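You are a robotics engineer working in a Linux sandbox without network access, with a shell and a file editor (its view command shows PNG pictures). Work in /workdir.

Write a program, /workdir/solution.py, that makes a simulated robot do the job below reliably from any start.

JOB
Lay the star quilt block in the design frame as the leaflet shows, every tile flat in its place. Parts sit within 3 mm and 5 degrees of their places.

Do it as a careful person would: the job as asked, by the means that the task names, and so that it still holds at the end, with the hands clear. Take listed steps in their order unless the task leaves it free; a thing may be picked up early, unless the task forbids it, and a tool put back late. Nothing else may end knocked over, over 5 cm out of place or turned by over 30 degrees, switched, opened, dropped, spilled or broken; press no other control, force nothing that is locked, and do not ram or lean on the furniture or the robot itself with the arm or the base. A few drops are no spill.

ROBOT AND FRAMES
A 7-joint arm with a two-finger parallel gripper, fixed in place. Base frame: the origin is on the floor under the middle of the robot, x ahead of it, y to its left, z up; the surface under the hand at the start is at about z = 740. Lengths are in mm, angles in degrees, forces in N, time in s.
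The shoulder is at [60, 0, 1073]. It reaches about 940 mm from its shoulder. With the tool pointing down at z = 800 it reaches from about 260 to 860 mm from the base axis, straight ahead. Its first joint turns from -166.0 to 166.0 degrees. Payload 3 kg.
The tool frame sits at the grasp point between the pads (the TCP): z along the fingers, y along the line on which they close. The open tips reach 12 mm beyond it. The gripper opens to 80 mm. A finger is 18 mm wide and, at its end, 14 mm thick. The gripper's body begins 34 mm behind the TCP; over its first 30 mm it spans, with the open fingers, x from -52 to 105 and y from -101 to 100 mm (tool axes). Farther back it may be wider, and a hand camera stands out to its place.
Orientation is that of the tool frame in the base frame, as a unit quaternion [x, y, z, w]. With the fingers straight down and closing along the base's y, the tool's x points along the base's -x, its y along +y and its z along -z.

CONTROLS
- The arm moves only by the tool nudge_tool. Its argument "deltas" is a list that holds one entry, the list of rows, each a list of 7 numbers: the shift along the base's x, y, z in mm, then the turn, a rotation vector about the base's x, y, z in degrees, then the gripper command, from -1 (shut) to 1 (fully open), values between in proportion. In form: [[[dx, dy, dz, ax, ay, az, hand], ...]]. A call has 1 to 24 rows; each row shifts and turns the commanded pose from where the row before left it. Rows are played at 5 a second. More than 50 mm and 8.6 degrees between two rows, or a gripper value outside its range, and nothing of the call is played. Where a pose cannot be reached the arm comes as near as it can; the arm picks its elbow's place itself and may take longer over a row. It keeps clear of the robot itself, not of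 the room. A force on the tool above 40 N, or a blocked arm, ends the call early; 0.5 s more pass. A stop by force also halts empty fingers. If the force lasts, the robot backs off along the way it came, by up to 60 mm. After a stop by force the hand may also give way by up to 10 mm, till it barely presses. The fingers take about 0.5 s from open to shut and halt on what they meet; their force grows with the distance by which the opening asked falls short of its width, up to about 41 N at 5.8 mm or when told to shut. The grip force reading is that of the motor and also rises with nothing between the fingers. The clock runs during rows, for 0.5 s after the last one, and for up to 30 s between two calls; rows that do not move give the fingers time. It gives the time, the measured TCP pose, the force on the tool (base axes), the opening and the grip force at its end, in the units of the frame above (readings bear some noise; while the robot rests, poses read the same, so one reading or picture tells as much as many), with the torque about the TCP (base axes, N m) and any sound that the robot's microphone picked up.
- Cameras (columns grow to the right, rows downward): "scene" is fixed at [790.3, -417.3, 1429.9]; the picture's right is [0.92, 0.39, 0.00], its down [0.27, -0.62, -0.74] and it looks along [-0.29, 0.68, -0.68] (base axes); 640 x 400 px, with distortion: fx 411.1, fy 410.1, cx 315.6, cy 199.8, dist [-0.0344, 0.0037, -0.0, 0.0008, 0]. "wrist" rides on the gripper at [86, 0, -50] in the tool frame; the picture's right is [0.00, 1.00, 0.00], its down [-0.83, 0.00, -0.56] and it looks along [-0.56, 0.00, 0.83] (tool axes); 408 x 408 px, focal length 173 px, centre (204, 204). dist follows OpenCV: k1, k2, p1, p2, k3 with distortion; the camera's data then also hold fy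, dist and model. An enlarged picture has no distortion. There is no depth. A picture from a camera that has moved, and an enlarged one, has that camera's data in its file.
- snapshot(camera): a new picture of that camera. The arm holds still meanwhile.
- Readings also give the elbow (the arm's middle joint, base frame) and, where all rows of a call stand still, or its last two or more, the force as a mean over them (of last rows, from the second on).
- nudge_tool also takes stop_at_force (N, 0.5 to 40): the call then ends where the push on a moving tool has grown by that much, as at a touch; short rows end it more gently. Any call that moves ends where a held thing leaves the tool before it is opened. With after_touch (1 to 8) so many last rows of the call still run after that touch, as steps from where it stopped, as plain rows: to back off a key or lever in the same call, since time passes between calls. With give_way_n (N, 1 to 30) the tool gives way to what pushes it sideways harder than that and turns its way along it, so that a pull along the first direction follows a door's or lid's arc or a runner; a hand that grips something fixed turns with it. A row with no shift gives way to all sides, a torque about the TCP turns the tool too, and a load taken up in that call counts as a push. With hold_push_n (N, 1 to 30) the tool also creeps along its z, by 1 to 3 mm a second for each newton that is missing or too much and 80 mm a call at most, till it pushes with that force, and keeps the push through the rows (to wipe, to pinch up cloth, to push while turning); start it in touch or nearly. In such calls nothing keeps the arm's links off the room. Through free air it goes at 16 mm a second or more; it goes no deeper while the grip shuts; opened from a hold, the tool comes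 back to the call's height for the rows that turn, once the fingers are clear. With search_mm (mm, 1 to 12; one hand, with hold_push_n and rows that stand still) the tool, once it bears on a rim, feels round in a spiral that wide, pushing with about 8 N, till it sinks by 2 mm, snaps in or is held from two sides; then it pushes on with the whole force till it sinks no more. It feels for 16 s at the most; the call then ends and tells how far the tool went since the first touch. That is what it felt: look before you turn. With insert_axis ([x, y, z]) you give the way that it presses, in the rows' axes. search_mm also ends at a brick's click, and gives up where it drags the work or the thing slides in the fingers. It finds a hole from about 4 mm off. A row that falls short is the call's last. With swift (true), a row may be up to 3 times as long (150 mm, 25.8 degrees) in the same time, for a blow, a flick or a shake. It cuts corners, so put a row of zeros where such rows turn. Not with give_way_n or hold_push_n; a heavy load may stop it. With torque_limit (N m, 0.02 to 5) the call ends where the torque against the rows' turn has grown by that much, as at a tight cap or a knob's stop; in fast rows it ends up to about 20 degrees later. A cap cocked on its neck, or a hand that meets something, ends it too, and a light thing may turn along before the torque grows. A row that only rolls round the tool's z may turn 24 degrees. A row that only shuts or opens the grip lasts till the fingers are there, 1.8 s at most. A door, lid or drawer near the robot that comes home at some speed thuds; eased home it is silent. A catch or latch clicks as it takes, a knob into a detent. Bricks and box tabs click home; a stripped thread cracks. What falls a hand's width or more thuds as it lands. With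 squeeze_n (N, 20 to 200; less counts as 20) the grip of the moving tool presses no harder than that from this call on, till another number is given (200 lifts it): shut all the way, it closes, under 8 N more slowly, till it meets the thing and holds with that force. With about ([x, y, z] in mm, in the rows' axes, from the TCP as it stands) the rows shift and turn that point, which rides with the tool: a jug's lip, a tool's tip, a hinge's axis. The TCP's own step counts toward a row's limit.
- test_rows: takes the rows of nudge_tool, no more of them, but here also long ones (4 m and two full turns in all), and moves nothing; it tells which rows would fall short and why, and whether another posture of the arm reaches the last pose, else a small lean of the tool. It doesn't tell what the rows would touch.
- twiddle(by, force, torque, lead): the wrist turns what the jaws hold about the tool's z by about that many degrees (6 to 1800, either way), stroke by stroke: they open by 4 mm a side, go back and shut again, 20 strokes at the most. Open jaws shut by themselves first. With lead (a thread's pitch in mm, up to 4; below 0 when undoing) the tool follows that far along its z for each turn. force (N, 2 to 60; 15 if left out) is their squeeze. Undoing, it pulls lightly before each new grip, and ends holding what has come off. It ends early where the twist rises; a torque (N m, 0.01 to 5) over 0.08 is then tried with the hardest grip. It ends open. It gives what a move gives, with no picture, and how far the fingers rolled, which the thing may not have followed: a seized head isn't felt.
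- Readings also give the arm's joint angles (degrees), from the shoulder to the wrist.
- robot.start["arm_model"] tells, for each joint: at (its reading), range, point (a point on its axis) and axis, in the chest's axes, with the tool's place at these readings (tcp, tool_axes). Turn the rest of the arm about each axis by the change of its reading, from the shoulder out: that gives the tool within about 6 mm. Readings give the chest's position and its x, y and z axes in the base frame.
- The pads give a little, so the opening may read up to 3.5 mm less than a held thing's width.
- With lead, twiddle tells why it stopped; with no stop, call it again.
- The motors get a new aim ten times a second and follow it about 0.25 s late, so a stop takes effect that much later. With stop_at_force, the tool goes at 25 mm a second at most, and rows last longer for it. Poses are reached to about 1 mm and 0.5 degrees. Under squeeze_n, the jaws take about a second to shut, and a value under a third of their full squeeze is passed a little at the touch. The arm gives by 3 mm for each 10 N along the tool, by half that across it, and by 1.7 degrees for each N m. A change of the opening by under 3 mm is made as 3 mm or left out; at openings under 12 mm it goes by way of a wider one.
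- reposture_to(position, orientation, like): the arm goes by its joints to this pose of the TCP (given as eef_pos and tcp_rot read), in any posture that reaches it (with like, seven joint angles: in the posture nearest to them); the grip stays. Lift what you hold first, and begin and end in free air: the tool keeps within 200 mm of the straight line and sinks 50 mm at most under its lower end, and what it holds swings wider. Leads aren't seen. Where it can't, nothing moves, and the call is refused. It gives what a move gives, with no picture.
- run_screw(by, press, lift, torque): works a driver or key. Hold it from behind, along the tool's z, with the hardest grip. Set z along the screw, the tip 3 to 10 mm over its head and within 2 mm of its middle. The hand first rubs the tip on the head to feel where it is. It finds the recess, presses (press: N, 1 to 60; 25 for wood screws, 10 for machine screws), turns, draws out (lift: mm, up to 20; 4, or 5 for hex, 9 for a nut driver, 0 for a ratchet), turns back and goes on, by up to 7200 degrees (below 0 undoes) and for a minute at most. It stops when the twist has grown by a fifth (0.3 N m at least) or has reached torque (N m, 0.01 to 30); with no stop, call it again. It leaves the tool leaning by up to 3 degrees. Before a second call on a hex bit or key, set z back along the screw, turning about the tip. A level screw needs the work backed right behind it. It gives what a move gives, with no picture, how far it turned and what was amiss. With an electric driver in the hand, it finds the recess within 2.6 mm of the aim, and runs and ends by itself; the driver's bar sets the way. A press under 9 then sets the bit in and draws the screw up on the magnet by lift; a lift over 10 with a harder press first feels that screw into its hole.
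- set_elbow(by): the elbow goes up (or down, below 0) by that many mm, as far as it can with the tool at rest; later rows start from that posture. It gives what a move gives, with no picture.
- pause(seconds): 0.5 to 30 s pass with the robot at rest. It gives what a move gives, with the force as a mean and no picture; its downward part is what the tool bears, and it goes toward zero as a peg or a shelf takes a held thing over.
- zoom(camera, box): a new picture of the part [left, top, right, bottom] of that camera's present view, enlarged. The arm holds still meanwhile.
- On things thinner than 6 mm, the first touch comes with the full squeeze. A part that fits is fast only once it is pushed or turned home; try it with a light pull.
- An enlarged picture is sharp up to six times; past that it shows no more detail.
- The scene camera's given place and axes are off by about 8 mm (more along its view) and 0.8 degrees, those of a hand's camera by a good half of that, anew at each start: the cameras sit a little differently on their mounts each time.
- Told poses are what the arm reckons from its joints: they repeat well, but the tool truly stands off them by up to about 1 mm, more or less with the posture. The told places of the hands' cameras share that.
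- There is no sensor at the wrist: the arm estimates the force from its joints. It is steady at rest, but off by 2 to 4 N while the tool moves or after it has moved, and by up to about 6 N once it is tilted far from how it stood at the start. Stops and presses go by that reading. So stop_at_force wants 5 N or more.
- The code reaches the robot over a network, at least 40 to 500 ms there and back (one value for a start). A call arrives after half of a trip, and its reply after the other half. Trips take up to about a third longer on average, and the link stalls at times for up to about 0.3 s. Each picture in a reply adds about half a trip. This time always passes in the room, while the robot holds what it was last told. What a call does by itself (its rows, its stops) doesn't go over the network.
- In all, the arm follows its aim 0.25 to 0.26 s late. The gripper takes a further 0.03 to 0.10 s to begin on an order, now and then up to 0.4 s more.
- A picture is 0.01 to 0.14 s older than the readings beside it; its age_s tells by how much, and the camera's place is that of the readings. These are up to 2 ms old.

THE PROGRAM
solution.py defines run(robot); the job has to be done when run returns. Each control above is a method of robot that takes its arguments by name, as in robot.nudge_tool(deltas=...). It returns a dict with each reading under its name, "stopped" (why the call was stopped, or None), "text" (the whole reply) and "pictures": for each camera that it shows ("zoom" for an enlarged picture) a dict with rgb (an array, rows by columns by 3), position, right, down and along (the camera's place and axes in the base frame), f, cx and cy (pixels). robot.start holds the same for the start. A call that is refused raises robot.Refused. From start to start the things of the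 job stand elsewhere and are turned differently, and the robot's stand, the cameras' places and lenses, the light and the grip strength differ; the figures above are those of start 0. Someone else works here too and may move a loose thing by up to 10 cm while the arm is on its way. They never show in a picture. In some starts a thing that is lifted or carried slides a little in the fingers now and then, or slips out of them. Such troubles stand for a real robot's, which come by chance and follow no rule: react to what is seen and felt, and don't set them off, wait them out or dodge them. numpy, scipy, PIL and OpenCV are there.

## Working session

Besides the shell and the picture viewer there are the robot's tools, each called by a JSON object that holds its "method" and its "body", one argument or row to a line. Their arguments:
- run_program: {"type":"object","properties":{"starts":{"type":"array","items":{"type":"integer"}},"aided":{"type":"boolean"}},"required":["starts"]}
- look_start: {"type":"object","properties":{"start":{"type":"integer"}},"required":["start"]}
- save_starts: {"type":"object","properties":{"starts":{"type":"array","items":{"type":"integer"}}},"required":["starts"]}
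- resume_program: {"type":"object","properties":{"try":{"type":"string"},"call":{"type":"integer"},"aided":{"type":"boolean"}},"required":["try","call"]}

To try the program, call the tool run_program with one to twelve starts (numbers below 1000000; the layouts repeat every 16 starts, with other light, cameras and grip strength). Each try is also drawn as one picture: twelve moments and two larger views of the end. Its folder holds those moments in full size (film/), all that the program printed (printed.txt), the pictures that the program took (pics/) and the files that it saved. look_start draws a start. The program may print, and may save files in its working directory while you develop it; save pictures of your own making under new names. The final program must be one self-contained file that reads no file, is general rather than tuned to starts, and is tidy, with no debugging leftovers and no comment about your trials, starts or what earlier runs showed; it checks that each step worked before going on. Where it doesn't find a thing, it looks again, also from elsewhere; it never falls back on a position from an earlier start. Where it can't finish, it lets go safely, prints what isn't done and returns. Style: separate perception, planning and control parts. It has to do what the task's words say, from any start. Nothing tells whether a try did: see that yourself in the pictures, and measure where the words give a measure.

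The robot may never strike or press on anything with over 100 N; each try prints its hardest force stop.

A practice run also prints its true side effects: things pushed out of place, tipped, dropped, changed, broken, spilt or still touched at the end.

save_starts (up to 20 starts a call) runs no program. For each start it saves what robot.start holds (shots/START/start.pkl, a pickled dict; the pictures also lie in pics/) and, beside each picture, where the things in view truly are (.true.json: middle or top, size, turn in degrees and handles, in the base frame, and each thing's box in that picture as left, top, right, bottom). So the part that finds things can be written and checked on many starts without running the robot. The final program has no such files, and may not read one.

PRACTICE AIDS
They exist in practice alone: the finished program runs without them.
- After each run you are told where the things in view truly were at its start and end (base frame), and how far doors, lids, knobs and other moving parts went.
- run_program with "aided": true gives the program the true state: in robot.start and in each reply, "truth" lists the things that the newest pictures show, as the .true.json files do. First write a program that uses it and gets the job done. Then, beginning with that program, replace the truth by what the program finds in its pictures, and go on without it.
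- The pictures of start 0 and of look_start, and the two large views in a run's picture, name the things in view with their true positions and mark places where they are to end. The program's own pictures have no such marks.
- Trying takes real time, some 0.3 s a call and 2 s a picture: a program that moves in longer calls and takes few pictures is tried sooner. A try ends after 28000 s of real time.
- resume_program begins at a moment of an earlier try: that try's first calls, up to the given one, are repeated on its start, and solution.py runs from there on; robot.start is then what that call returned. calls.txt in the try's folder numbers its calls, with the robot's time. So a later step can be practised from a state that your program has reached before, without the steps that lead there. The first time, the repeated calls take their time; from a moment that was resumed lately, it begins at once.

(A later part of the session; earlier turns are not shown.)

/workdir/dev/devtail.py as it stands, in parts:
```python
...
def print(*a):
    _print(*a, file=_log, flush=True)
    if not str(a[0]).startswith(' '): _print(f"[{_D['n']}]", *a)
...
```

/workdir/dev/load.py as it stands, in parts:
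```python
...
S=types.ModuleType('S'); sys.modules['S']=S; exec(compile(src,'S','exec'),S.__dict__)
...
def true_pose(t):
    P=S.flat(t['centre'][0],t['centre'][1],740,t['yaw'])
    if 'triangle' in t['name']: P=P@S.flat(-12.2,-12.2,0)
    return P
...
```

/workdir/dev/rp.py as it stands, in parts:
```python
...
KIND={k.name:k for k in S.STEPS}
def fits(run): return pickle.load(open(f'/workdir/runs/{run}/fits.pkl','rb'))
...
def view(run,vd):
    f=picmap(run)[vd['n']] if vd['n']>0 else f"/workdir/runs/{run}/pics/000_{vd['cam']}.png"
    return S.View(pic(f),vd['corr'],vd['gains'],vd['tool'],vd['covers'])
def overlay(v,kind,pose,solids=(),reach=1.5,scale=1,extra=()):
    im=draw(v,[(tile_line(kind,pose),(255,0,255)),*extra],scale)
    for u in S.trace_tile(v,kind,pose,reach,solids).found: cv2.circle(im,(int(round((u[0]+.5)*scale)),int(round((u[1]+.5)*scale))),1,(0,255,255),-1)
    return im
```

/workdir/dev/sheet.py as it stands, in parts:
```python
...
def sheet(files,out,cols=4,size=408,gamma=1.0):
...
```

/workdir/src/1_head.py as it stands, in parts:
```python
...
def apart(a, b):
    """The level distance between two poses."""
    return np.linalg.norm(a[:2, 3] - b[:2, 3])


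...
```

```bash
cd /workdir/dev; cat > an11.py <<'E'
from rp import *
ims=[]
for run,ns in (('010_start25',(182,186,189,193,199,126)),('010_start27',(104,108))):
  for e in fits(run):
    if e['what']=='tile' and e['view']['n'] in ns:
        v=view(run,e['view']); ims.append(overlay(v,KIND[e['kind']],e['pose'],e['solids'],scale=2))
        t=min((t for t in e['truth'] if t['name'].startswith(e['kind'])),key=lambda t:S.apart(true_pose(t),e['pose']))
        print(e['view']['n'],v.tool[:3,3],{k:x for k,x in t.items() if k not in('name','box')})
sheet(ims,'/tmp/a.png',4,400)
E
python3 an11.py
```

```text
126 [567.95 394.87 805.83] {'centre': [566.0, 411.0, 794.0], 'size': [59.0, 59.0, 23.0], 'yaw': 49.0, 'tilt': 1, 'foot_top_z': [781.0, 806.0]}
182 [379.65 370.94 762.13] {'centre': [396.0, 370.0, 752.0], 'size': [59.0, 59.0, 23.0], 'yaw': -48.0, 'tilt': 0, 'foot_top_z': [740.0, 763.0]}
186 [464.21 414.77 805.82] {'centre': [481.0, 415.0, 782.0], 'size': [59.0, 59.0, 23.0], 'yaw': -42.0, 'tilt': 9, 'foot_top_z': [764.0, 800.0]}
189 [470.11 420.97 801.48] {'centre': [483.0, 419.0, 775.0], 'size': [59.0, 59.0, 23.0], 'yaw': -41.0, 'tilt': 18, 'foot_top_z': [752.0, 799.0]}
193 [469.53 420.62 786.75] {'centre': [483.0, 420.0, 763.0], 'size': [59.0, 59.0, 23.0], 'yaw': -40.0, 'tilt': 11, 'foot_top_z': [743.0, 782.0]}
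199 [469.97 421.13 783.46] {'centre': [485.0, 420.0, 764.0], 'size': [59.0, 59.0, 23.0], 'yaw': -42.0, 'tilt': 1, 'foot_top_z': [752.0, 776.0]}
104 [246.4  313.66 761.67] {'centre': [257.0, 331.0, 752.0], 'size': [59.0, 59.0, 23.0], 'yaw': 18.0, 'tilt': 0, 'foot_top_z': [740.0, 763.0]}
108 [496.48 363.34 806.4 ] {'centre': [497.0, 344.0, 790.0], 'size': [59.0, 59.0, 23.0], 'yaw': -139.0, 'tilt': 2, 'foot_top_z': [778.0, 803.0]}
```

View /tmp/a.png

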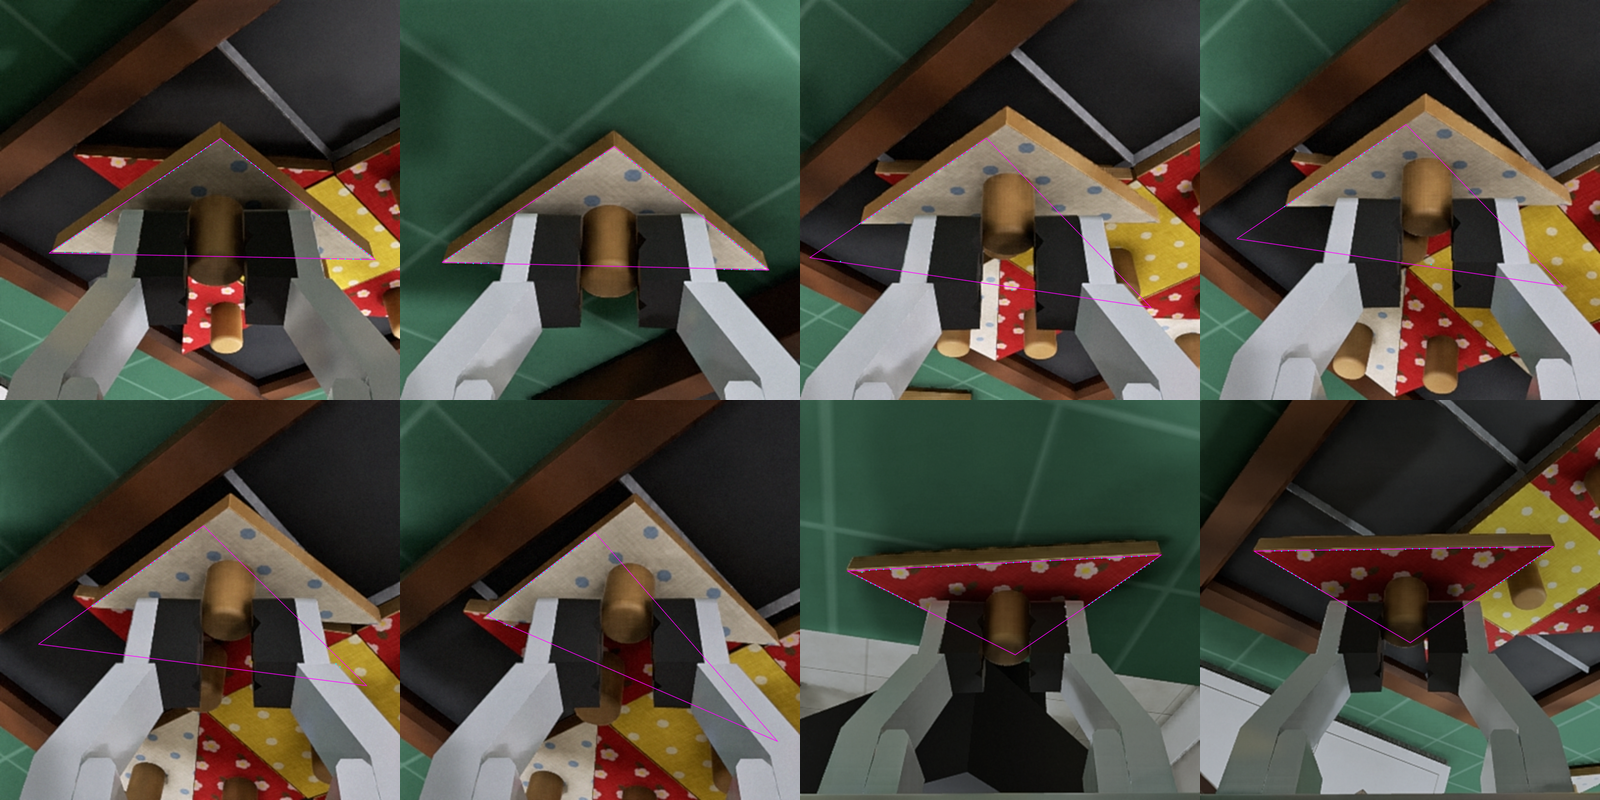

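```bash
cd /workdir; wc -l src/*.py; cat src/1_head.py
```

```text
  210 src/1_head.py
  528 src/2_perception.py
  271 src/3_planning.py
  502 src/4_control.py
 1511 total
"""Lays the star quilt block in the design frame, in the order and pattern of the leaflet.

Lengths are in mm and angles in degrees. A pose is a 4 x 4 matrix. The origin of a tile is on its
underside below the knob, that of the frame on the table below its middle, and that of the leaflet
in the middle of its foot, with y pointing away from the reader.
"""
from dataclasses import dataclass
from functools import cached_property

import cv2
import numpy as np
from scipy.ndimage import gaussian_filter1d, map_coordinates
from scipy.optimize import least_squares
from scipy.spatial.transform import Rotation

# ----------------------------------------------------------------------------------------------
# The kit
# ----------------------------------------------------------------------------------------------

TABLE = 740.0
CELL = 60.0
FRAME_OUTER, FRAME_INNER, FRAME_FLOOR, FRAME_TOP = 105.0, 90.0, 9.0, 16.0
CHAMFER_WIDTH, CHAMFER_HEIGHT = 2.0, 3.0
PLATE, KNOB_TOP, KNOB_RADIUS = 8.0, 23.0, 6.8
PLAY = 0.3
KNOB_INSET = CELL / (2 + np.sqrt(2))
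SQUARE = (CELL / 2 - PLAY) * np.array([[-1, -1], [1, -1], [1, 1], [-1, 1]])
TRIANGLE = (KNOB_INSET - PLAY) * np.array([[-1, -1], [1 + np.sqrt(2), -1], [-1, 1 + np.sqrt(2)]])
LEAFLET_HALF, LEAFLET_LENGTH, LEAFLET_LEAN, LEAFLET_DEPTH = 210.0, 297.0, 63.0, 210.0
DIAGRAM_AT, DIAGRAM_CELL = np.array([128.0, 69.0]), 28.5


@dataclass(frozen=True, eq=False)
class Kind:
    """A sort of tile. The least of its `contrasts` (weights of R, G, B) is high on its cloth alone."""
    name: str
    outline: np.ndarray
    period: int
    contrasts: tuple


YELLOW = Kind("yellow", SQUARE, 90, ((0, 1, -1.2), (-2.0, 3.2, -1)))
RED = Kind("red", TRIANGLE, 360, ((1, -1.4, 0),))
CREAM = Kind("cream", TRIANGLE, 360, ((1, -0.6, 0), (0, -0.45, 1)))
BLUE = Kind("blue", SQUARE, 90, ((0, -0.76, 1),))
STEPS = (YELLOW, RED, CREAM, BLUE)


@dataclass(eq=False)
class Tile:
    """A tile that is not yet laid, with its pose in the base frame."""
    kind: Kind
    pose: np.ndarray
    failures: int = 0

    @property
    def on_mat(self):
        return abs(self.pose[2, 3] - TABLE) < 2.5 and slope_of(self.pose) < 3


@dataclass(eq=False)
class Slot:
    """The place of one tile, with its pose in the design frame."""
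    kind: Kind
    pose: np.ndarray
    filled: bool = False


def star_slots(mirrored):
    """The thirteen places of the block, for either way round that the star's points may lean."""
    side = -1 if mirrored else 1
    shift = CELL / 2 - KNOB_INSET
    lean = 90 if mirrored else 0
    slots = [Slot(YELLOW, flat(0, 0, FRAME_FLOOR))]
    for quarter in range(4):
        turn = flat(0, 0, FRAME_FLOOR, 90 * quarter)
        slots += [Slot(RED, turn @ flat(-side * shift, CELL - shift, 0, lean)),
                  Slot(CREAM, turn @ flat(side * shift, CELL + shift, 0, lean + 180)),
                  Slot(BLUE, turn @ flat(CELL, CELL, 0))]
    return slots


# ----------------------------------------------------------------------------------------------
# Geometry
# ----------------------------------------------------------------------------------------------

def make_pose(position, rotation):
    pose = np.eye(4)
    pose[:3, :3], pose[:3, 3] = rotation, position
    return pose


def motion(six):
    """The pose of a shift and a rotation vector."""
    return make_pose(six[:3], Rotation.from_rotvec(six[3:6], degrees=True).as_matrix())


def six_of(pose):
    return np.r_[pose[:3, 3], Rotation.from_matrix(pose[:3, :3]).as_rotvec(degrees=True)]


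def flat(x, y, z, yaw=0.0):
    return motion([x, y, z, 0, 0, yaw])


def shifted(pose, x=0.0, y=0.0, z=0.0):
    return flat(x, y, z) @ pose


def inverse(pose):
    return np.linalg.inv(pose)


def transform(pose, points):
    return np.asarray(points, float) @ pose[:3, :3].T + pose[:3, 3]


def yaw_of(pose):
    return np.degrees(np.arctan2(pose[1, 0], pose[0, 0]))


def slope_of(pose):
    return np.degrees(np.arccos(min(1.0, abs(pose[2, 2]))))


def apart(a, b):
    """The level distance between two poses."""
    return np.linalg.norm(a[:2, 3] - b[:2, 3])


def wrap(angle, period=360):
    return (angle + period / 2) % period - period / 2


def at_height(points, z):
    points = np.asarray(points, float)
    return np.concatenate([points, np.full(points.shape[:-1] + (1,), z)], axis=-1)


def circle(radius, count=12):
    angles = np.linspace(0, 2 * np.pi, count, endpoint=False)
    return radius * np.c_[np.cos(angles), np.sin(angles)]


def box_corners(box):
    return np.array([[x, y, z] for x in box[0] for y in box[1] for z in box[2]], float)


def outside_by(outline, x, y):
    """How far points lie outside a convex, anticlockwise outline (below 0: inside)."""
    sides = np.roll(outline, -1, axis=0) - outline
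    sides = sides / np.linalg.norm(sides, axis=1)[:, None]
    return np.max([(x - p[0]) * s[1] - (y - p[1]) * s[0] for p, s in zip(outline, sides)], axis=0)


def leaflet_face(leaflet):
    return leaflet @ motion([0, 0, 0, LEAFLET_LEAN, 0, 0])


def leaflet_solid(leaflet):
    face = transform(leaflet_face(leaflet), box_corners(
        ((-LEAFLET_HALF, LEAFLET_HALF), (0, LEAFLET_LENGTH), (0,))))
    foot = transform(leaflet, box_corners(((-LEAFLET_HALF, LEAFLET_HALF), (0, LEAFLET_DEPTH), (0,))))
    return np.vstack([face, foot])


def tile_solids(kind, pose):
    """The plate and the knob of a tile, each as the corner points of a convex solid."""
    parts = ((kind.outline, 0, PLATE), (circle(KNOB_RADIUS), PLATE, KNOB_TOP))
    return [transform(pose, np.vstack([at_height(rim, low), at_height(rim, high)]))
            for rim, low, high in parts]


# ----------------------------------------------------------------------------------------------
# The robot's shape; boxes are ranges along the tool's axes
# ----------------------------------------------------------------------------------------------

SHOULDER = np.array([60.0, 0.0, 1073.0])
HAND_LENGTH, WRIST_OFFSET, ARM_SPAN = 207.0, 88.0, 719.0
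FINGER_TIP, FINGER_HALF = 12.0, 9.0
PALM = ((-30, 24), (-105, 105), (-60, -34))
HAND_BOXES = [((-52, 105), (-102, 102), (-64, -34)), ((-60, 105), (-106, 106), (-130, -64)),
              ((-65, 65), (-65, 65), (-280, -130))]


def wrist_of(tool):
    flange = transform(tool, [0, 0, -HAND_LENGTH])
    inward = np.cross(tool[:3, 2], np.cross(SHOULDER - flange, tool[:3, 2]))
    return flange + WRIST_OFFSET * inward / np.linalg.norm(inward)


def arm_solids(tool, elbow):
    """The hand and the links of the arm, each as the corner points of a convex solid."""
    ball = 70 * np.vstack([at_height(circle(1), 0), at_height(circle(0.7), 0.75),
                           at_height(circle(0.7), -0.75)])
    joints = [SHOULDER, np.array(elbow), wrist_of(tool), transform(tool, [0, 0, -HAND_LENGTH])]
    boxes = [((-12, 12), (-60, 60), (-36, 12)), ((-35, 35), (-106, 106), (-130, -32)), HAND_BOXES[2]]
    return ([np.vstack([a + ball, b + ball]) for a, b in zip(joints, joints[1:])]
            + [transform(tool, box_corners(box)) for box in boxes])


def finger_boxes(opening):
    """The tips and shanks of both fingers."""
    half = opening / 2
    return [((-width, width), sorted((side * (half + near), side * (half + far))), along)
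            for side in (-1, 1)
            for width, near, far, along in ((9, 0, 14, (-9, 12)), (10, 6, 22, (-20, -9)),
                                            (11, 12, 32, (-36, -20)))]
```

```bash
cd /workdir; sed -n 1,420p src/2_perception.py
```

```text
# ----------------------------------------------------------------------------------------------
# Perception
# ----------------------------------------------------------------------------------------------

MAT_COLOUR = np.array([0.61, 1.0, 0.80], np.float32)
BLOOM = 0.3  # pixels by which bright cloth spreads over its darker surroundings


def ramp(value, low, high):
    return np.clip((value - low) / (high - low), 0, 1)


def told_pose(picture):
    axes = np.c_[picture["right"], picture["down"], picture["along"]]
    return make_pose(picture["position"], Rotation.from_matrix(axes).as_matrix())


def white_balance(rgb):
    """Gains that bring the mat to its own colour, or None where too little of it shows."""
    pixels = rgb.reshape(-1, 3).astype(np.float32)
    mat = (pixels[:, 1] > 1.2 * pixels[:, 0]) & (pixels[:, 1] > 1.08 * pixels[:, 2])
    mat &= pixels[:, 1] > 25
    if mat.mean() < 0.04:
        return None
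    return MAT_COLOUR / np.median(pixels[mat], axis=0)


class View:
    """A picture together with the camera that took it."""

    def __init__(self, picture, correction, gains, tool=None, covers=()):
        self.rgb = np.asarray(picture["rgb"], np.float32) * gains
        self.told = told_pose(picture)
        self.correction = correction
        self.focal = np.array([picture["f"], picture.get("fy", picture["f"])])
        self.centre = np.array([picture["cx"], picture["cy"]]) - 0.5
        self.distortion = picture.get("dist")
        self.tool, self.covers = tool, list(covers)

    @property
    def pose(self):
        return self.told @ self.correction

    def project(self, points, correction=None):
        """The pixels of points; far out of the picture for those that it can't show."""
        pose = self.pose if correction is None else self.told @ correction
        local = (np.asarray(points, float) - pose[:3, 3]) @ pose[:3, :3]
        xy = local[..., :2] / np.maximum(local[..., 2:], 1e-3)
        xy = np.clip(xy, -30, 30)
        if self.distortion is not None:
            k1, k2, p1, p2, k3 = self.distortion
            x, y = xy[..., 0], xy[..., 1]
            r2 = np.minimum(x * x + y * y, 2.0)
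            radial = 1 + r2 * (k1 + r2 * (k2 + r2 * k3))
            xy = np.stack([x * radial + 2 * p1 * x * y + p2 * (r2 + 2 * x * x),
                           y * radial + 2 * p2 * x * y + p1 * (r2 + 2 * y * y)], axis=-1)
        return xy * self.focal + self.centre

    def hidden(self, solids=(), margin=1.0):
        """The mask of the pixels that the hand or the given convex solids cover."""
        mask = np.zeros(self.rgb.shape[:2], np.uint8)
        for solid in [*self.covers, *solids]:
            grown = solid + margin * np.sign(solid - solid.mean(axis=0))
            cv2.fillConvexPoly(mask, cv2.convexHull(self.project(grown).round().astype(np.int32)), 1)
        return mask

    def sample(self, image, points, outside=0.0):
        """The values of an image of this view at points in space."""
        pixels = self.project(points)
        return map_coordinates(image, [pixels[..., 1], pixels[..., 0]], order=1, cval=outside)

    @cached_property
    def colours(self):
        """For each colour of the scene, how well each pixel agrees with it, from 0 to 1."""
        r, g, b = np.moveaxis(cv2.GaussianBlur(self.rgb, (0, 0), 0.7) + 0.02, -1, 0)
        low, high = np.minimum(np.minimum(r, g), b), np.maximum(np.maximum(r, g), b)
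        layers = {
            "mat": ramp(g / r, 1.1, 1.25) * ramp(g / b, 1.0, 1.1),
            "yellow": ramp(g / b, 1.25, 1.6) * ramp(r / g, 0.8, 0.95) * ramp(g, 0.3, 0.55)
            * ramp(np.log(r / g) - 0.1 * np.log(g / b), 0.17, 0.09),
            "red": ramp(r / g, 1.2, 1.5) * ramp(r - g, 0.2, 0.4) * ramp(g / b, 1.75, 1.45),
            "blue": ramp(b / r, 1.08, 1.25) * ramp(b / g, 1.02, 1.12) * ramp(b, 0.3, 0.55),
            "cream": ramp(low, 0.45, 0.8) * ramp(low / high, 0.62, 0.76) * ramp(r / b, 0.86, 0.96),
            "rim": ramp(r / g, 1.1, 1.25) * ramp(g / r, 0.35, 0.45) * ramp(g, 1.1, 0.85),
        }
        seen = 1 - self.hidden()
        return {name: (layer * seen).astype(np.float32) for name, layer in layers.items()}

    def mat_bounds(self, border):
        """The corners of the part of the table on which this view shows the mat, or None."""
        axis = np.arange(-1300, 1300, 20.0)
        grid = np.stack(np.meshgrid(axis, axis), axis=-1)
        mat = (self.sample(self.colours["mat"], at_height(grid, TABLE)) > 0.7).astype(np.uint8)
        cells = grid[cv2.morphologyEx(mat, cv2.MORPH_OPEN, np.ones((2, 2), np.uint8)) > 0]
        return (cells.min(axis=0) - border, cells.max(axis=0) + border) if len(cells) else None

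    def shows_mat(self, places, radius):
        """The share of bare mat that this view shows round each of the places."""
        disc = np.vstack([circle(radius), circle(radius / 2, 6)])
        points = at_height(np.asarray(places)[..., None, :] + disc, TABLE + PLATE / 2)
        return self.sample(self.colours["mat"], points).mean(axis=-1)


def search(view, plane, bounds, step, pattern, radius, yaws, least, spacing, within=np.inf,
           shown=1):
    """Slides and turns a pattern over a plane; gives its best matches as (score, x, y, yaw).

    The pattern maps its own coordinates to a list of (colour, weight, area). Matches lie `spacing`
    apart at least, and `within` that distance of the middle of the bounds. Only the pixels in the
    mask `shown` count.
    """
    xs, ys = (np.arange(low, high, step) for low, high in zip(*bounds))
    points = transform(plane, at_height(np.stack(np.meshgrid(xs, ys), axis=-1), 0))
    pixels = view.project(points).astype(np.float32)
    span = np.arange(-int(radius / step), int(radius / step) + 1) * step
    u, v = np.meshgrid(span, span)
    layers, scores = {}, []
    for yaw in np.radians(yaws):
        kernels = {}
        turned = u * np.cos(yaw) + v * np.sin(yaw), v * np.cos(yaw) - u * np.sin(yaw)
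        for colour, weight, area in pattern(*turned):
            kernels[colour] = kernels.get(colour, 0) + weight * area / area.sum()
            if colour not in layers:
                layers[colour] = cv2.remap(view.colours[colour] * shown, pixels, None,
                                           cv2.INTER_LINEAR)
        scores.append(sum(cv2.filter2D(layers[colour], -1, kernel.astype(np.float32),
                                       borderType=cv2.BORDER_CONSTANT)
                          for colour, kernel in kernels.items()))
    best, which = np.max(scores, axis=0), np.argmax(scores, axis=0)
    best[np.hypot(xs - xs.mean(), ys[:, None] - ys.mean()) > within] = -np.inf
    matches = []
    while best.max() >= least and len(matches) < 10:
        row, column = np.unravel_index(best.argmax(), best.shape)
        matches.append((float(best[row, column]), xs[column], ys[row], yaws[which[row, column]]))
        best[np.hypot(xs - xs[column], ys[:, None] - ys[row]) < spacing] = -np.inf
    return matches


def find_frame(view):
    """The rough pose of the design frame: a brown square ring with mat round it, none inside."""
    def pattern(x, y):
        ring = np.maximum(abs(x), abs(y))
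        return [("rim", 0.6, (ring > FRAME_INNER + 2) & (ring < FRAME_OUTER - 1)),
                ("mat", 0.4, (ring > FRAME_OUTER + 3) & (ring < FRAME_OUTER + 22)),
                ("mat", -0.6, ring < FRAME_OUTER), ("rim", -0.4, ring < FRAME_INNER - 10)]

    bounds = view.mat_bounds(130)
    matches = bounds and search(view, flat(0, 0, TABLE + FRAME_TOP), bounds, 3.0, pattern, 182,
                                np.arange(0, 90, 3), 0.45, 200)
    return flat(*matches[0][1:3], TABLE, matches[0][3]) if matches else None


def find_leaflet(view, frame):
    """The pose of the leaflet, from its foot: a line with paper behind it and mat round it."""
    def pattern(x, y):
        ends = (abs(x) > LEAFLET_HALF + 8) & (abs(x) < LEAFLET_HALF + 50) & (y > -15) & (y < 15)
        along = abs(x) < LEAFLET_HALF
        return [("mat", 0.3, along & (y > -25) & (y < -3)), ("mat", 0.3, ends),
                ("cream", 0.4, along & (y > 3) & (y < 25)),
                ("mat", -0.5, along & (y > 3) & (y < 60))]

    middle = frame[:2, 3]
    facing = np.degrees(np.arctan2(middle[1], middle[0])) - 90
    matches = search(view, flat(0, 0, TABLE), (middle - 700, middle + 700), 4.0, pattern, 265,
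                     facing + np.arange(-60, 61, 2), 0.6, 150)
    return [flat(x, y, TABLE, yaw) for _, x, y, yaw in matches[:3]]


def read_diagram(view, leaflet):
    """Reads the leaflet's view from above: (whether the star is mirrored, its offset), or None."""
    def pattern_for(mirrored):
        def pattern(x, y):
            block = at_height(np.stack([x, y], axis=-1) * CELL / DIAGRAM_CELL, 0)
            areas = {kind: np.zeros(x.shape, bool) for kind in STEPS}
            for slot in star_slots(mirrored):
                local = transform(inverse(slot.pose), block)
                areas[slot.kind] |= outside_by(slot.kind.outline, local[..., 0], local[..., 1]) < -2
            return [("yellow", 0.25, areas[YELLOW]), ("blue", 0.25, areas[BLUE]),
                    ("red", 0.5, areas[RED]), ("red", -0.5, areas[CREAM])]
        return pattern

    def red_in(mirrored, where):
        tips = np.vstack([transform(slot.pose, at_height(0.55 * TRIANGLE, 0))[:, :2]
                          for slot in star_slots(mirrored) if slot.kind is RED])
        tips = tips[np.abs(tips).max(axis=1) > CELL]
        spots = (tips[:, None] + circle(3, 6)) * DIAGRAM_CELL / CELL + where
        return view.sample(view.colours["red"], transform(face, at_height(spots, 0))).mean()

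    face = leaflet_face(leaflet)
    found = [(match, mirrored) for mirrored in (False, True)
             for match in search(view, face, (DIAGRAM_AT - 95, DIAGRAM_AT + 95), 1.0,
                                 pattern_for(mirrored), 45, [0], 0.45, 500)]
    if not found:
        return None
    (_, x, y, _), mirrored = max(found)
    if red_in(mirrored, (x, y)) < red_in(not mirrored, (x, y)) + 0.15:
        return None
    return mirrored, np.array([x, y]) - DIAGRAM_AT


def find_blobs(view, kind, bounds, height, on_mat, shown):
    """The middles of the patches of a tile's colour and size, at a height above the table."""
    def blob(x, y):
        out = np.hypot(x, y)
        ring = (out > 45) & (out < 55)
        return [(kind.name, 1.0, out < 20), (kind.name, -1.0, ring), ("mat", 0.5 * on_mat, ring)]

    z = TABLE + height + PLATE
    return [np.array([x, y, z]) for _, x, y, _ in search(view, flat(0, 0, z), bounds, 4.0, blob, 56,
                                                         [0], 0.25 + 0.2 * on_mat, 40, shown=shown)]


def match_tile(view, kind, plane, step, on_mat, shown):
    """The best match of a tile's cloth near the origin of a plane: a list of one (score, pose)."""
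    def shape(x, y):
        out = outside_by(kind.outline, x, y)
        cloth, ring = (out < -1) & (np.hypot(x, y) > KNOB_RADIUS), (out > 2) & (out < 10)
        return [(kind.name, 1.0, cloth), (kind.name, -1.0, ring), ("mat", -1.0, cloth),
                ("mat", 0.5 * on_mat, ring)]

    window = np.full(2, -72), np.full(2, 72)
    matches = search(view, plane, window, step, shape, 56, np.arange(0, kind.period, 3 * step),
                     0.3 + 0.5 * on_mat, 500, within=22, shown=shown)
    return [(score, plane @ flat(x, y, -PLATE, yaw)) for score, x, y, yaw in matches]


def find_tiles(view, kind, bounds, solids=()):
    """The rough poses of the tiles of one kind that lie free on the mat."""
    shown = 1 - view.hidden(solids, 0.0)
    found = [match for spot in find_blobs(view, kind, bounds, 0, True, shown)
             for match in match_tile(view, kind, flat(*spot), 2.0, True, shown)]
    border = kind.outline * (1 + 11 / np.abs(kind.outline).min())
    border = at_height(np.linspace(border, np.roll(border, -1, axis=0), 10).reshape(-1, 2), PLATE)
    poses = []
    for _, pose in sorted(found, key=lambda match: -match[0]):
        free = view.sample(view.colours["mat"], transform(pose, border)).mean() > 0.5
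        if free and all(apart(pose, other) > 30 for other in poses):
            poses.append(pose)
    return poses


TUMBLES = ([(0, 0, height) for height in (0, 9, 17, 32)]
           + [(slope, way, height) for slope, height in ((15, 10), (15, 24), (30, 20), (30, 32), (45, 30))
              for way in range(0, 360, 45)])


def stray_blobs(view, kind, bounds, others, solids=()):
    """Patches of a tile's colour that the other tiles of its kind don't account for."""
    theirs = view.hidden([tile_solids(kind, pose)[0] for pose in others], 2.0)
    shown = ((1 - view.hidden(solids, 0.0)) * (1 - 0.7 * theirs)).astype(np.float32)
    return find_blobs(view, kind, bounds, FRAME_FLOOR, False, shown), shown


def guess_tumbled(view, kind, spot, shown):
    """The likeliest rough poses of a tile that is seen at a spot, lying or leaning on anything."""
    eye, found = view.pose[:3, 3], []
    for slope, way, height in TUMBLES:
        middle = eye + (spot - eye) * (TABLE + height + PLATE - eye[2]) / (spot[2] - eye[2])
        plane = flat(*middle, way) @ motion([0, 0, 0, slope, 0, 0])
        found += match_tile(view, kind, plane, 3.0, False, shown)
    return [pose for _, pose in sorted(found, key=lambda match: -match[0])[:10]]


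@dataclass
class EdgePoints:
    """Points on a thing's edges, where a view shows them, and how many were looked for."""
    view: View
    model: np.ndarray
    normal: np.ndarray
    found: np.ndarray
    sought: int

    def errors(self, pose, correction=None):
        pixels = self.view.project(transform(pose, self.model), correction)
        return np.sum((pixels - self.found) * self.normal, axis=1)


def trace_edges(view, image, hidden, pose, edges, reach, least_inside, least_step):
    """Finds where an image steps down near each edge, given as (start, end, outward direction).

    Each edge is first settled as a whole straight line, so that the print on the cloth and the
    things behind it can't lead single points astray.
    """
    rows, sought = [np.zeros((0, 7))], 0
    for start, end, outward in edges:
        model = np.linspace(start, end, 44)[2:-2]
        points = transform(pose, model)
        shown = view.sample(hidden.astype(np.float32), points, outside=1.0) < 0.01
        if shown.sum() < 4:
            continue
        model, pixels = model[shown], view.project(points[shown])
        along = pixels[-1] - pixels[0]
        if np.linalg.norm(along) < 6:
            continue
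        share = (pixels - pixels[0]) @ along / (along @ along)
        along /= np.linalg.norm(along)
        normal = np.array([along[1], -along[0]])
        scale = (view.project(transform(pose, model + outward)) - pixels) @ normal
        normal *= np.sign(scale.mean())
        width = int(2 * np.clip(reach * np.abs(scale).max(), 2.0, 30.0))
        offsets = np.arange(-width - 6, width + 7) / 2
        grid = (pixels[:, None, None] + offsets[:, None, None] * normal
                + np.arange(-1.5, 2)[:, None] * along)
        profile = map_coordinates(image, [grid[..., 1], grid[..., 0]], order=1,
                                  mode="nearest").mean(axis=2)
        step = -5 * gaussian_filter1d(profile, 1.5, axis=1, order=1)
        inner, outer = np.roll(profile, 3, axis=1), np.roll(profile, -3, axis=1)
        inside = (ramp(inner, least_inside - 0.1, least_inside + 0.1)
                  * ramp(1 - outer / np.maximum(inner, 1e-3), 0.2, 0.7))
        vote = np.clip(step, 0, 3 * least_step) * inside
        ends = np.arange(6, 2 * width + 7)
        lines = np.rint(ends[:, None, None] * (1 - share) + ends[:, None] * share).astype(int)
        lines = lines.reshape(-1, len(share)).clip(6, ends[-1])
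        index = np.arange(len(share))
        nearness = 1 - 0.25 * np.mean(offsets[lines] ** 2, axis=1) / offsets[-1] ** 2
        line = lines[np.argmax(vote[index, lines].sum(axis=1) * nearness)]
        peak = line - 2 + step[index[:, None], line[:, None] + np.arange(-2, 3)].argmax(axis=1)
        before, top, after = (step[index, peak + k] for k in (-1, 0, 1))
        good = (top > least_step) & (top >= before) & (top >= after) & (inside[index, peak] > 0.5)
        fine = offsets[peak] + 0.25 * (before - after) / np.minimum(before - 2 * top + after, -1e-6)
        sought += len(model)
        rows.append(np.c_[model, np.tile(normal, (len(model), 1)),
                          pixels + fine[:, None] * normal][good])
    rows = np.vstack(rows)
    return EdgePoints(view, rows[:, :3], rows[:, 3:5], rows[:, 5:], sought)


def trace_frame(view, frame, reach, solids=()):
    """The outer and inner outline of the frame's rim, as far as they stand against other things."""
    eye = transform(inverse(frame), view.pose[:3, 3])
    edges = []
    for quarter in range(4):
        turn = flat(0, 0, 0, 90 * quarter)
        out, _, up = transform(inverse(turn), eye)
        lines = [(FRAME_OUTER, FRAME_TOP, 1)] if out < FRAME_OUTER else []
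        if out > FRAME_INNER + 5:
            steep = (up - FRAME_TOP) * CHAMFER_WIDTH > (out - FRAME_INNER) * CHAMFER_HEIGHT
            lines.append((FRAME_INNER, FRAME_TOP - CHAMFER_HEIGHT, -1) if steep
                         else (FRAME_INNER + CHAMFER_WIDTH, FRAME_TOP, -1))
        edges += [transform(turn, [[x, -x, z], [x, x, z], [way, 0, 0]]) for x, z, way in lines]
    image = view.rgb[..., 0] - view.rgb[..., 1]
    return trace_edges(view, image, view.hidden(solids, 2.0), frame, edges, reach, 0.0, 0.07)


def trace_tile(view, kind, pose, reach, solids=()):
    """The outline of a tile's cloth."""
    hidden = view.hidden([tile_solids(kind, pose)[1], *solids], 1.5)
    image = (view.rgb @ np.array(kind.contrasts, np.float32).T).min(axis=-1)
    rings = np.vstack([share * np.linspace(a, b, 12) for share in (0.6, 0.7, 0.8)
                       for a, b in zip(kind.outline, np.roll(kind.outline, -1, axis=0))])
    cloth = transform(pose, at_height(rings, PLATE))
    values = view.sample(image, cloth)[view.sample(hidden.astype(np.float32), cloth, 1.0) < 0.01]
    level = max(np.percentile(values, 65), 0.15) if len(values) else np.inf
    corners = at_height(kind.outline, PLATE)
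    edges = [(a, b, np.cross(b - a, [0, 0, 1]) / np.linalg.norm(b - a))
             for a, b in zip(corners, np.roll(corners, -1, axis=0))]
    points = trace_edges(view, image / level, hidden, pose, edges, reach, 0.3, 0.13)
    points.found -= BLOOM * points.normal
    return points


@dataclass
class Fit:
    """A fitted pose, with the number and the share of the edge points that agree with it."""
    pose: np.ndarray
    count: int
    share: float


EDGE_NOISE = 0.4


def robust(errors):
    """Pixel errors, scaled by their noise and flattened where they are large."""
    return np.sign(errors) * np.sqrt(np.log1p((errors / EDGE_NOISE) ** 2))


def agreement(traces, errors):
    count = int(np.sum(np.abs(errors) < 2 * EDGE_NOISE))
    return count, count / max(1, sum(trace.sought for trace in traces))


def fit_pose(trace, views, guess, spread, reaches):
    """Fits a thing to its edges; `spread` tells how far each of its six freedoms may be off."""
    def errors(six):
        return np.concatenate([t.errors(guess @ motion(six)) for t in traces])

    six = np.zeros(6)
    for reach in reaches:
        traces = [trace(view, guess @ motion(six), reach) for view in views]
        six = least_squares(lambda s: np.r_[errors(s) / EDGE_NOISE / 3, s / spread], six,
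                            loss="soft_l1", max_nfev=20).x
        six = least_squares(lambda s: np.r_[robust(errors(s)), s / spread], six, max_nfev=20).x
    return Fit(guess @ motion(six), *agreement(traces, errors(six)))


def fit_frame(views, guess, spread, reaches, solids=()):
    return fit_pose(lambda view, pose, reach: trace_frame(view, pose, reach, solids),
                    views, guess, np.array(spread), reaches)


def fit_tile(views, kind, guess, spread, reaches, solids=()):
    return fit_pose(lambda view, pose, reach: trace_tile(view, kind, pose, reach, solids),
                    views, guess, np.array(spread), reaches)


WRIST_DOUBT = np.array([6, 6, 8, 0.6, 0.6, 0.6, 20, 20, 5])
SCENE_DOUBT = np.array([8, 8, 12, 0.8, 0.8, 0.8, 0.3, 0.3, 0.3])


def calibrate(views, outlines, frame, spread):
    """Finds the camera's offset from its told place, and the frame, from views of the frame.

    `outlines` are rough poses of the frame, one as each view shows it. `spread` tells how far the
    camera's six freedoms and the frame's x, y and yaw may be off.
    """
    def unpack(x):
        return frame @ flat(x[6], x[7], 0, x[8]), motion(x[:6])

    def errors(x):
```

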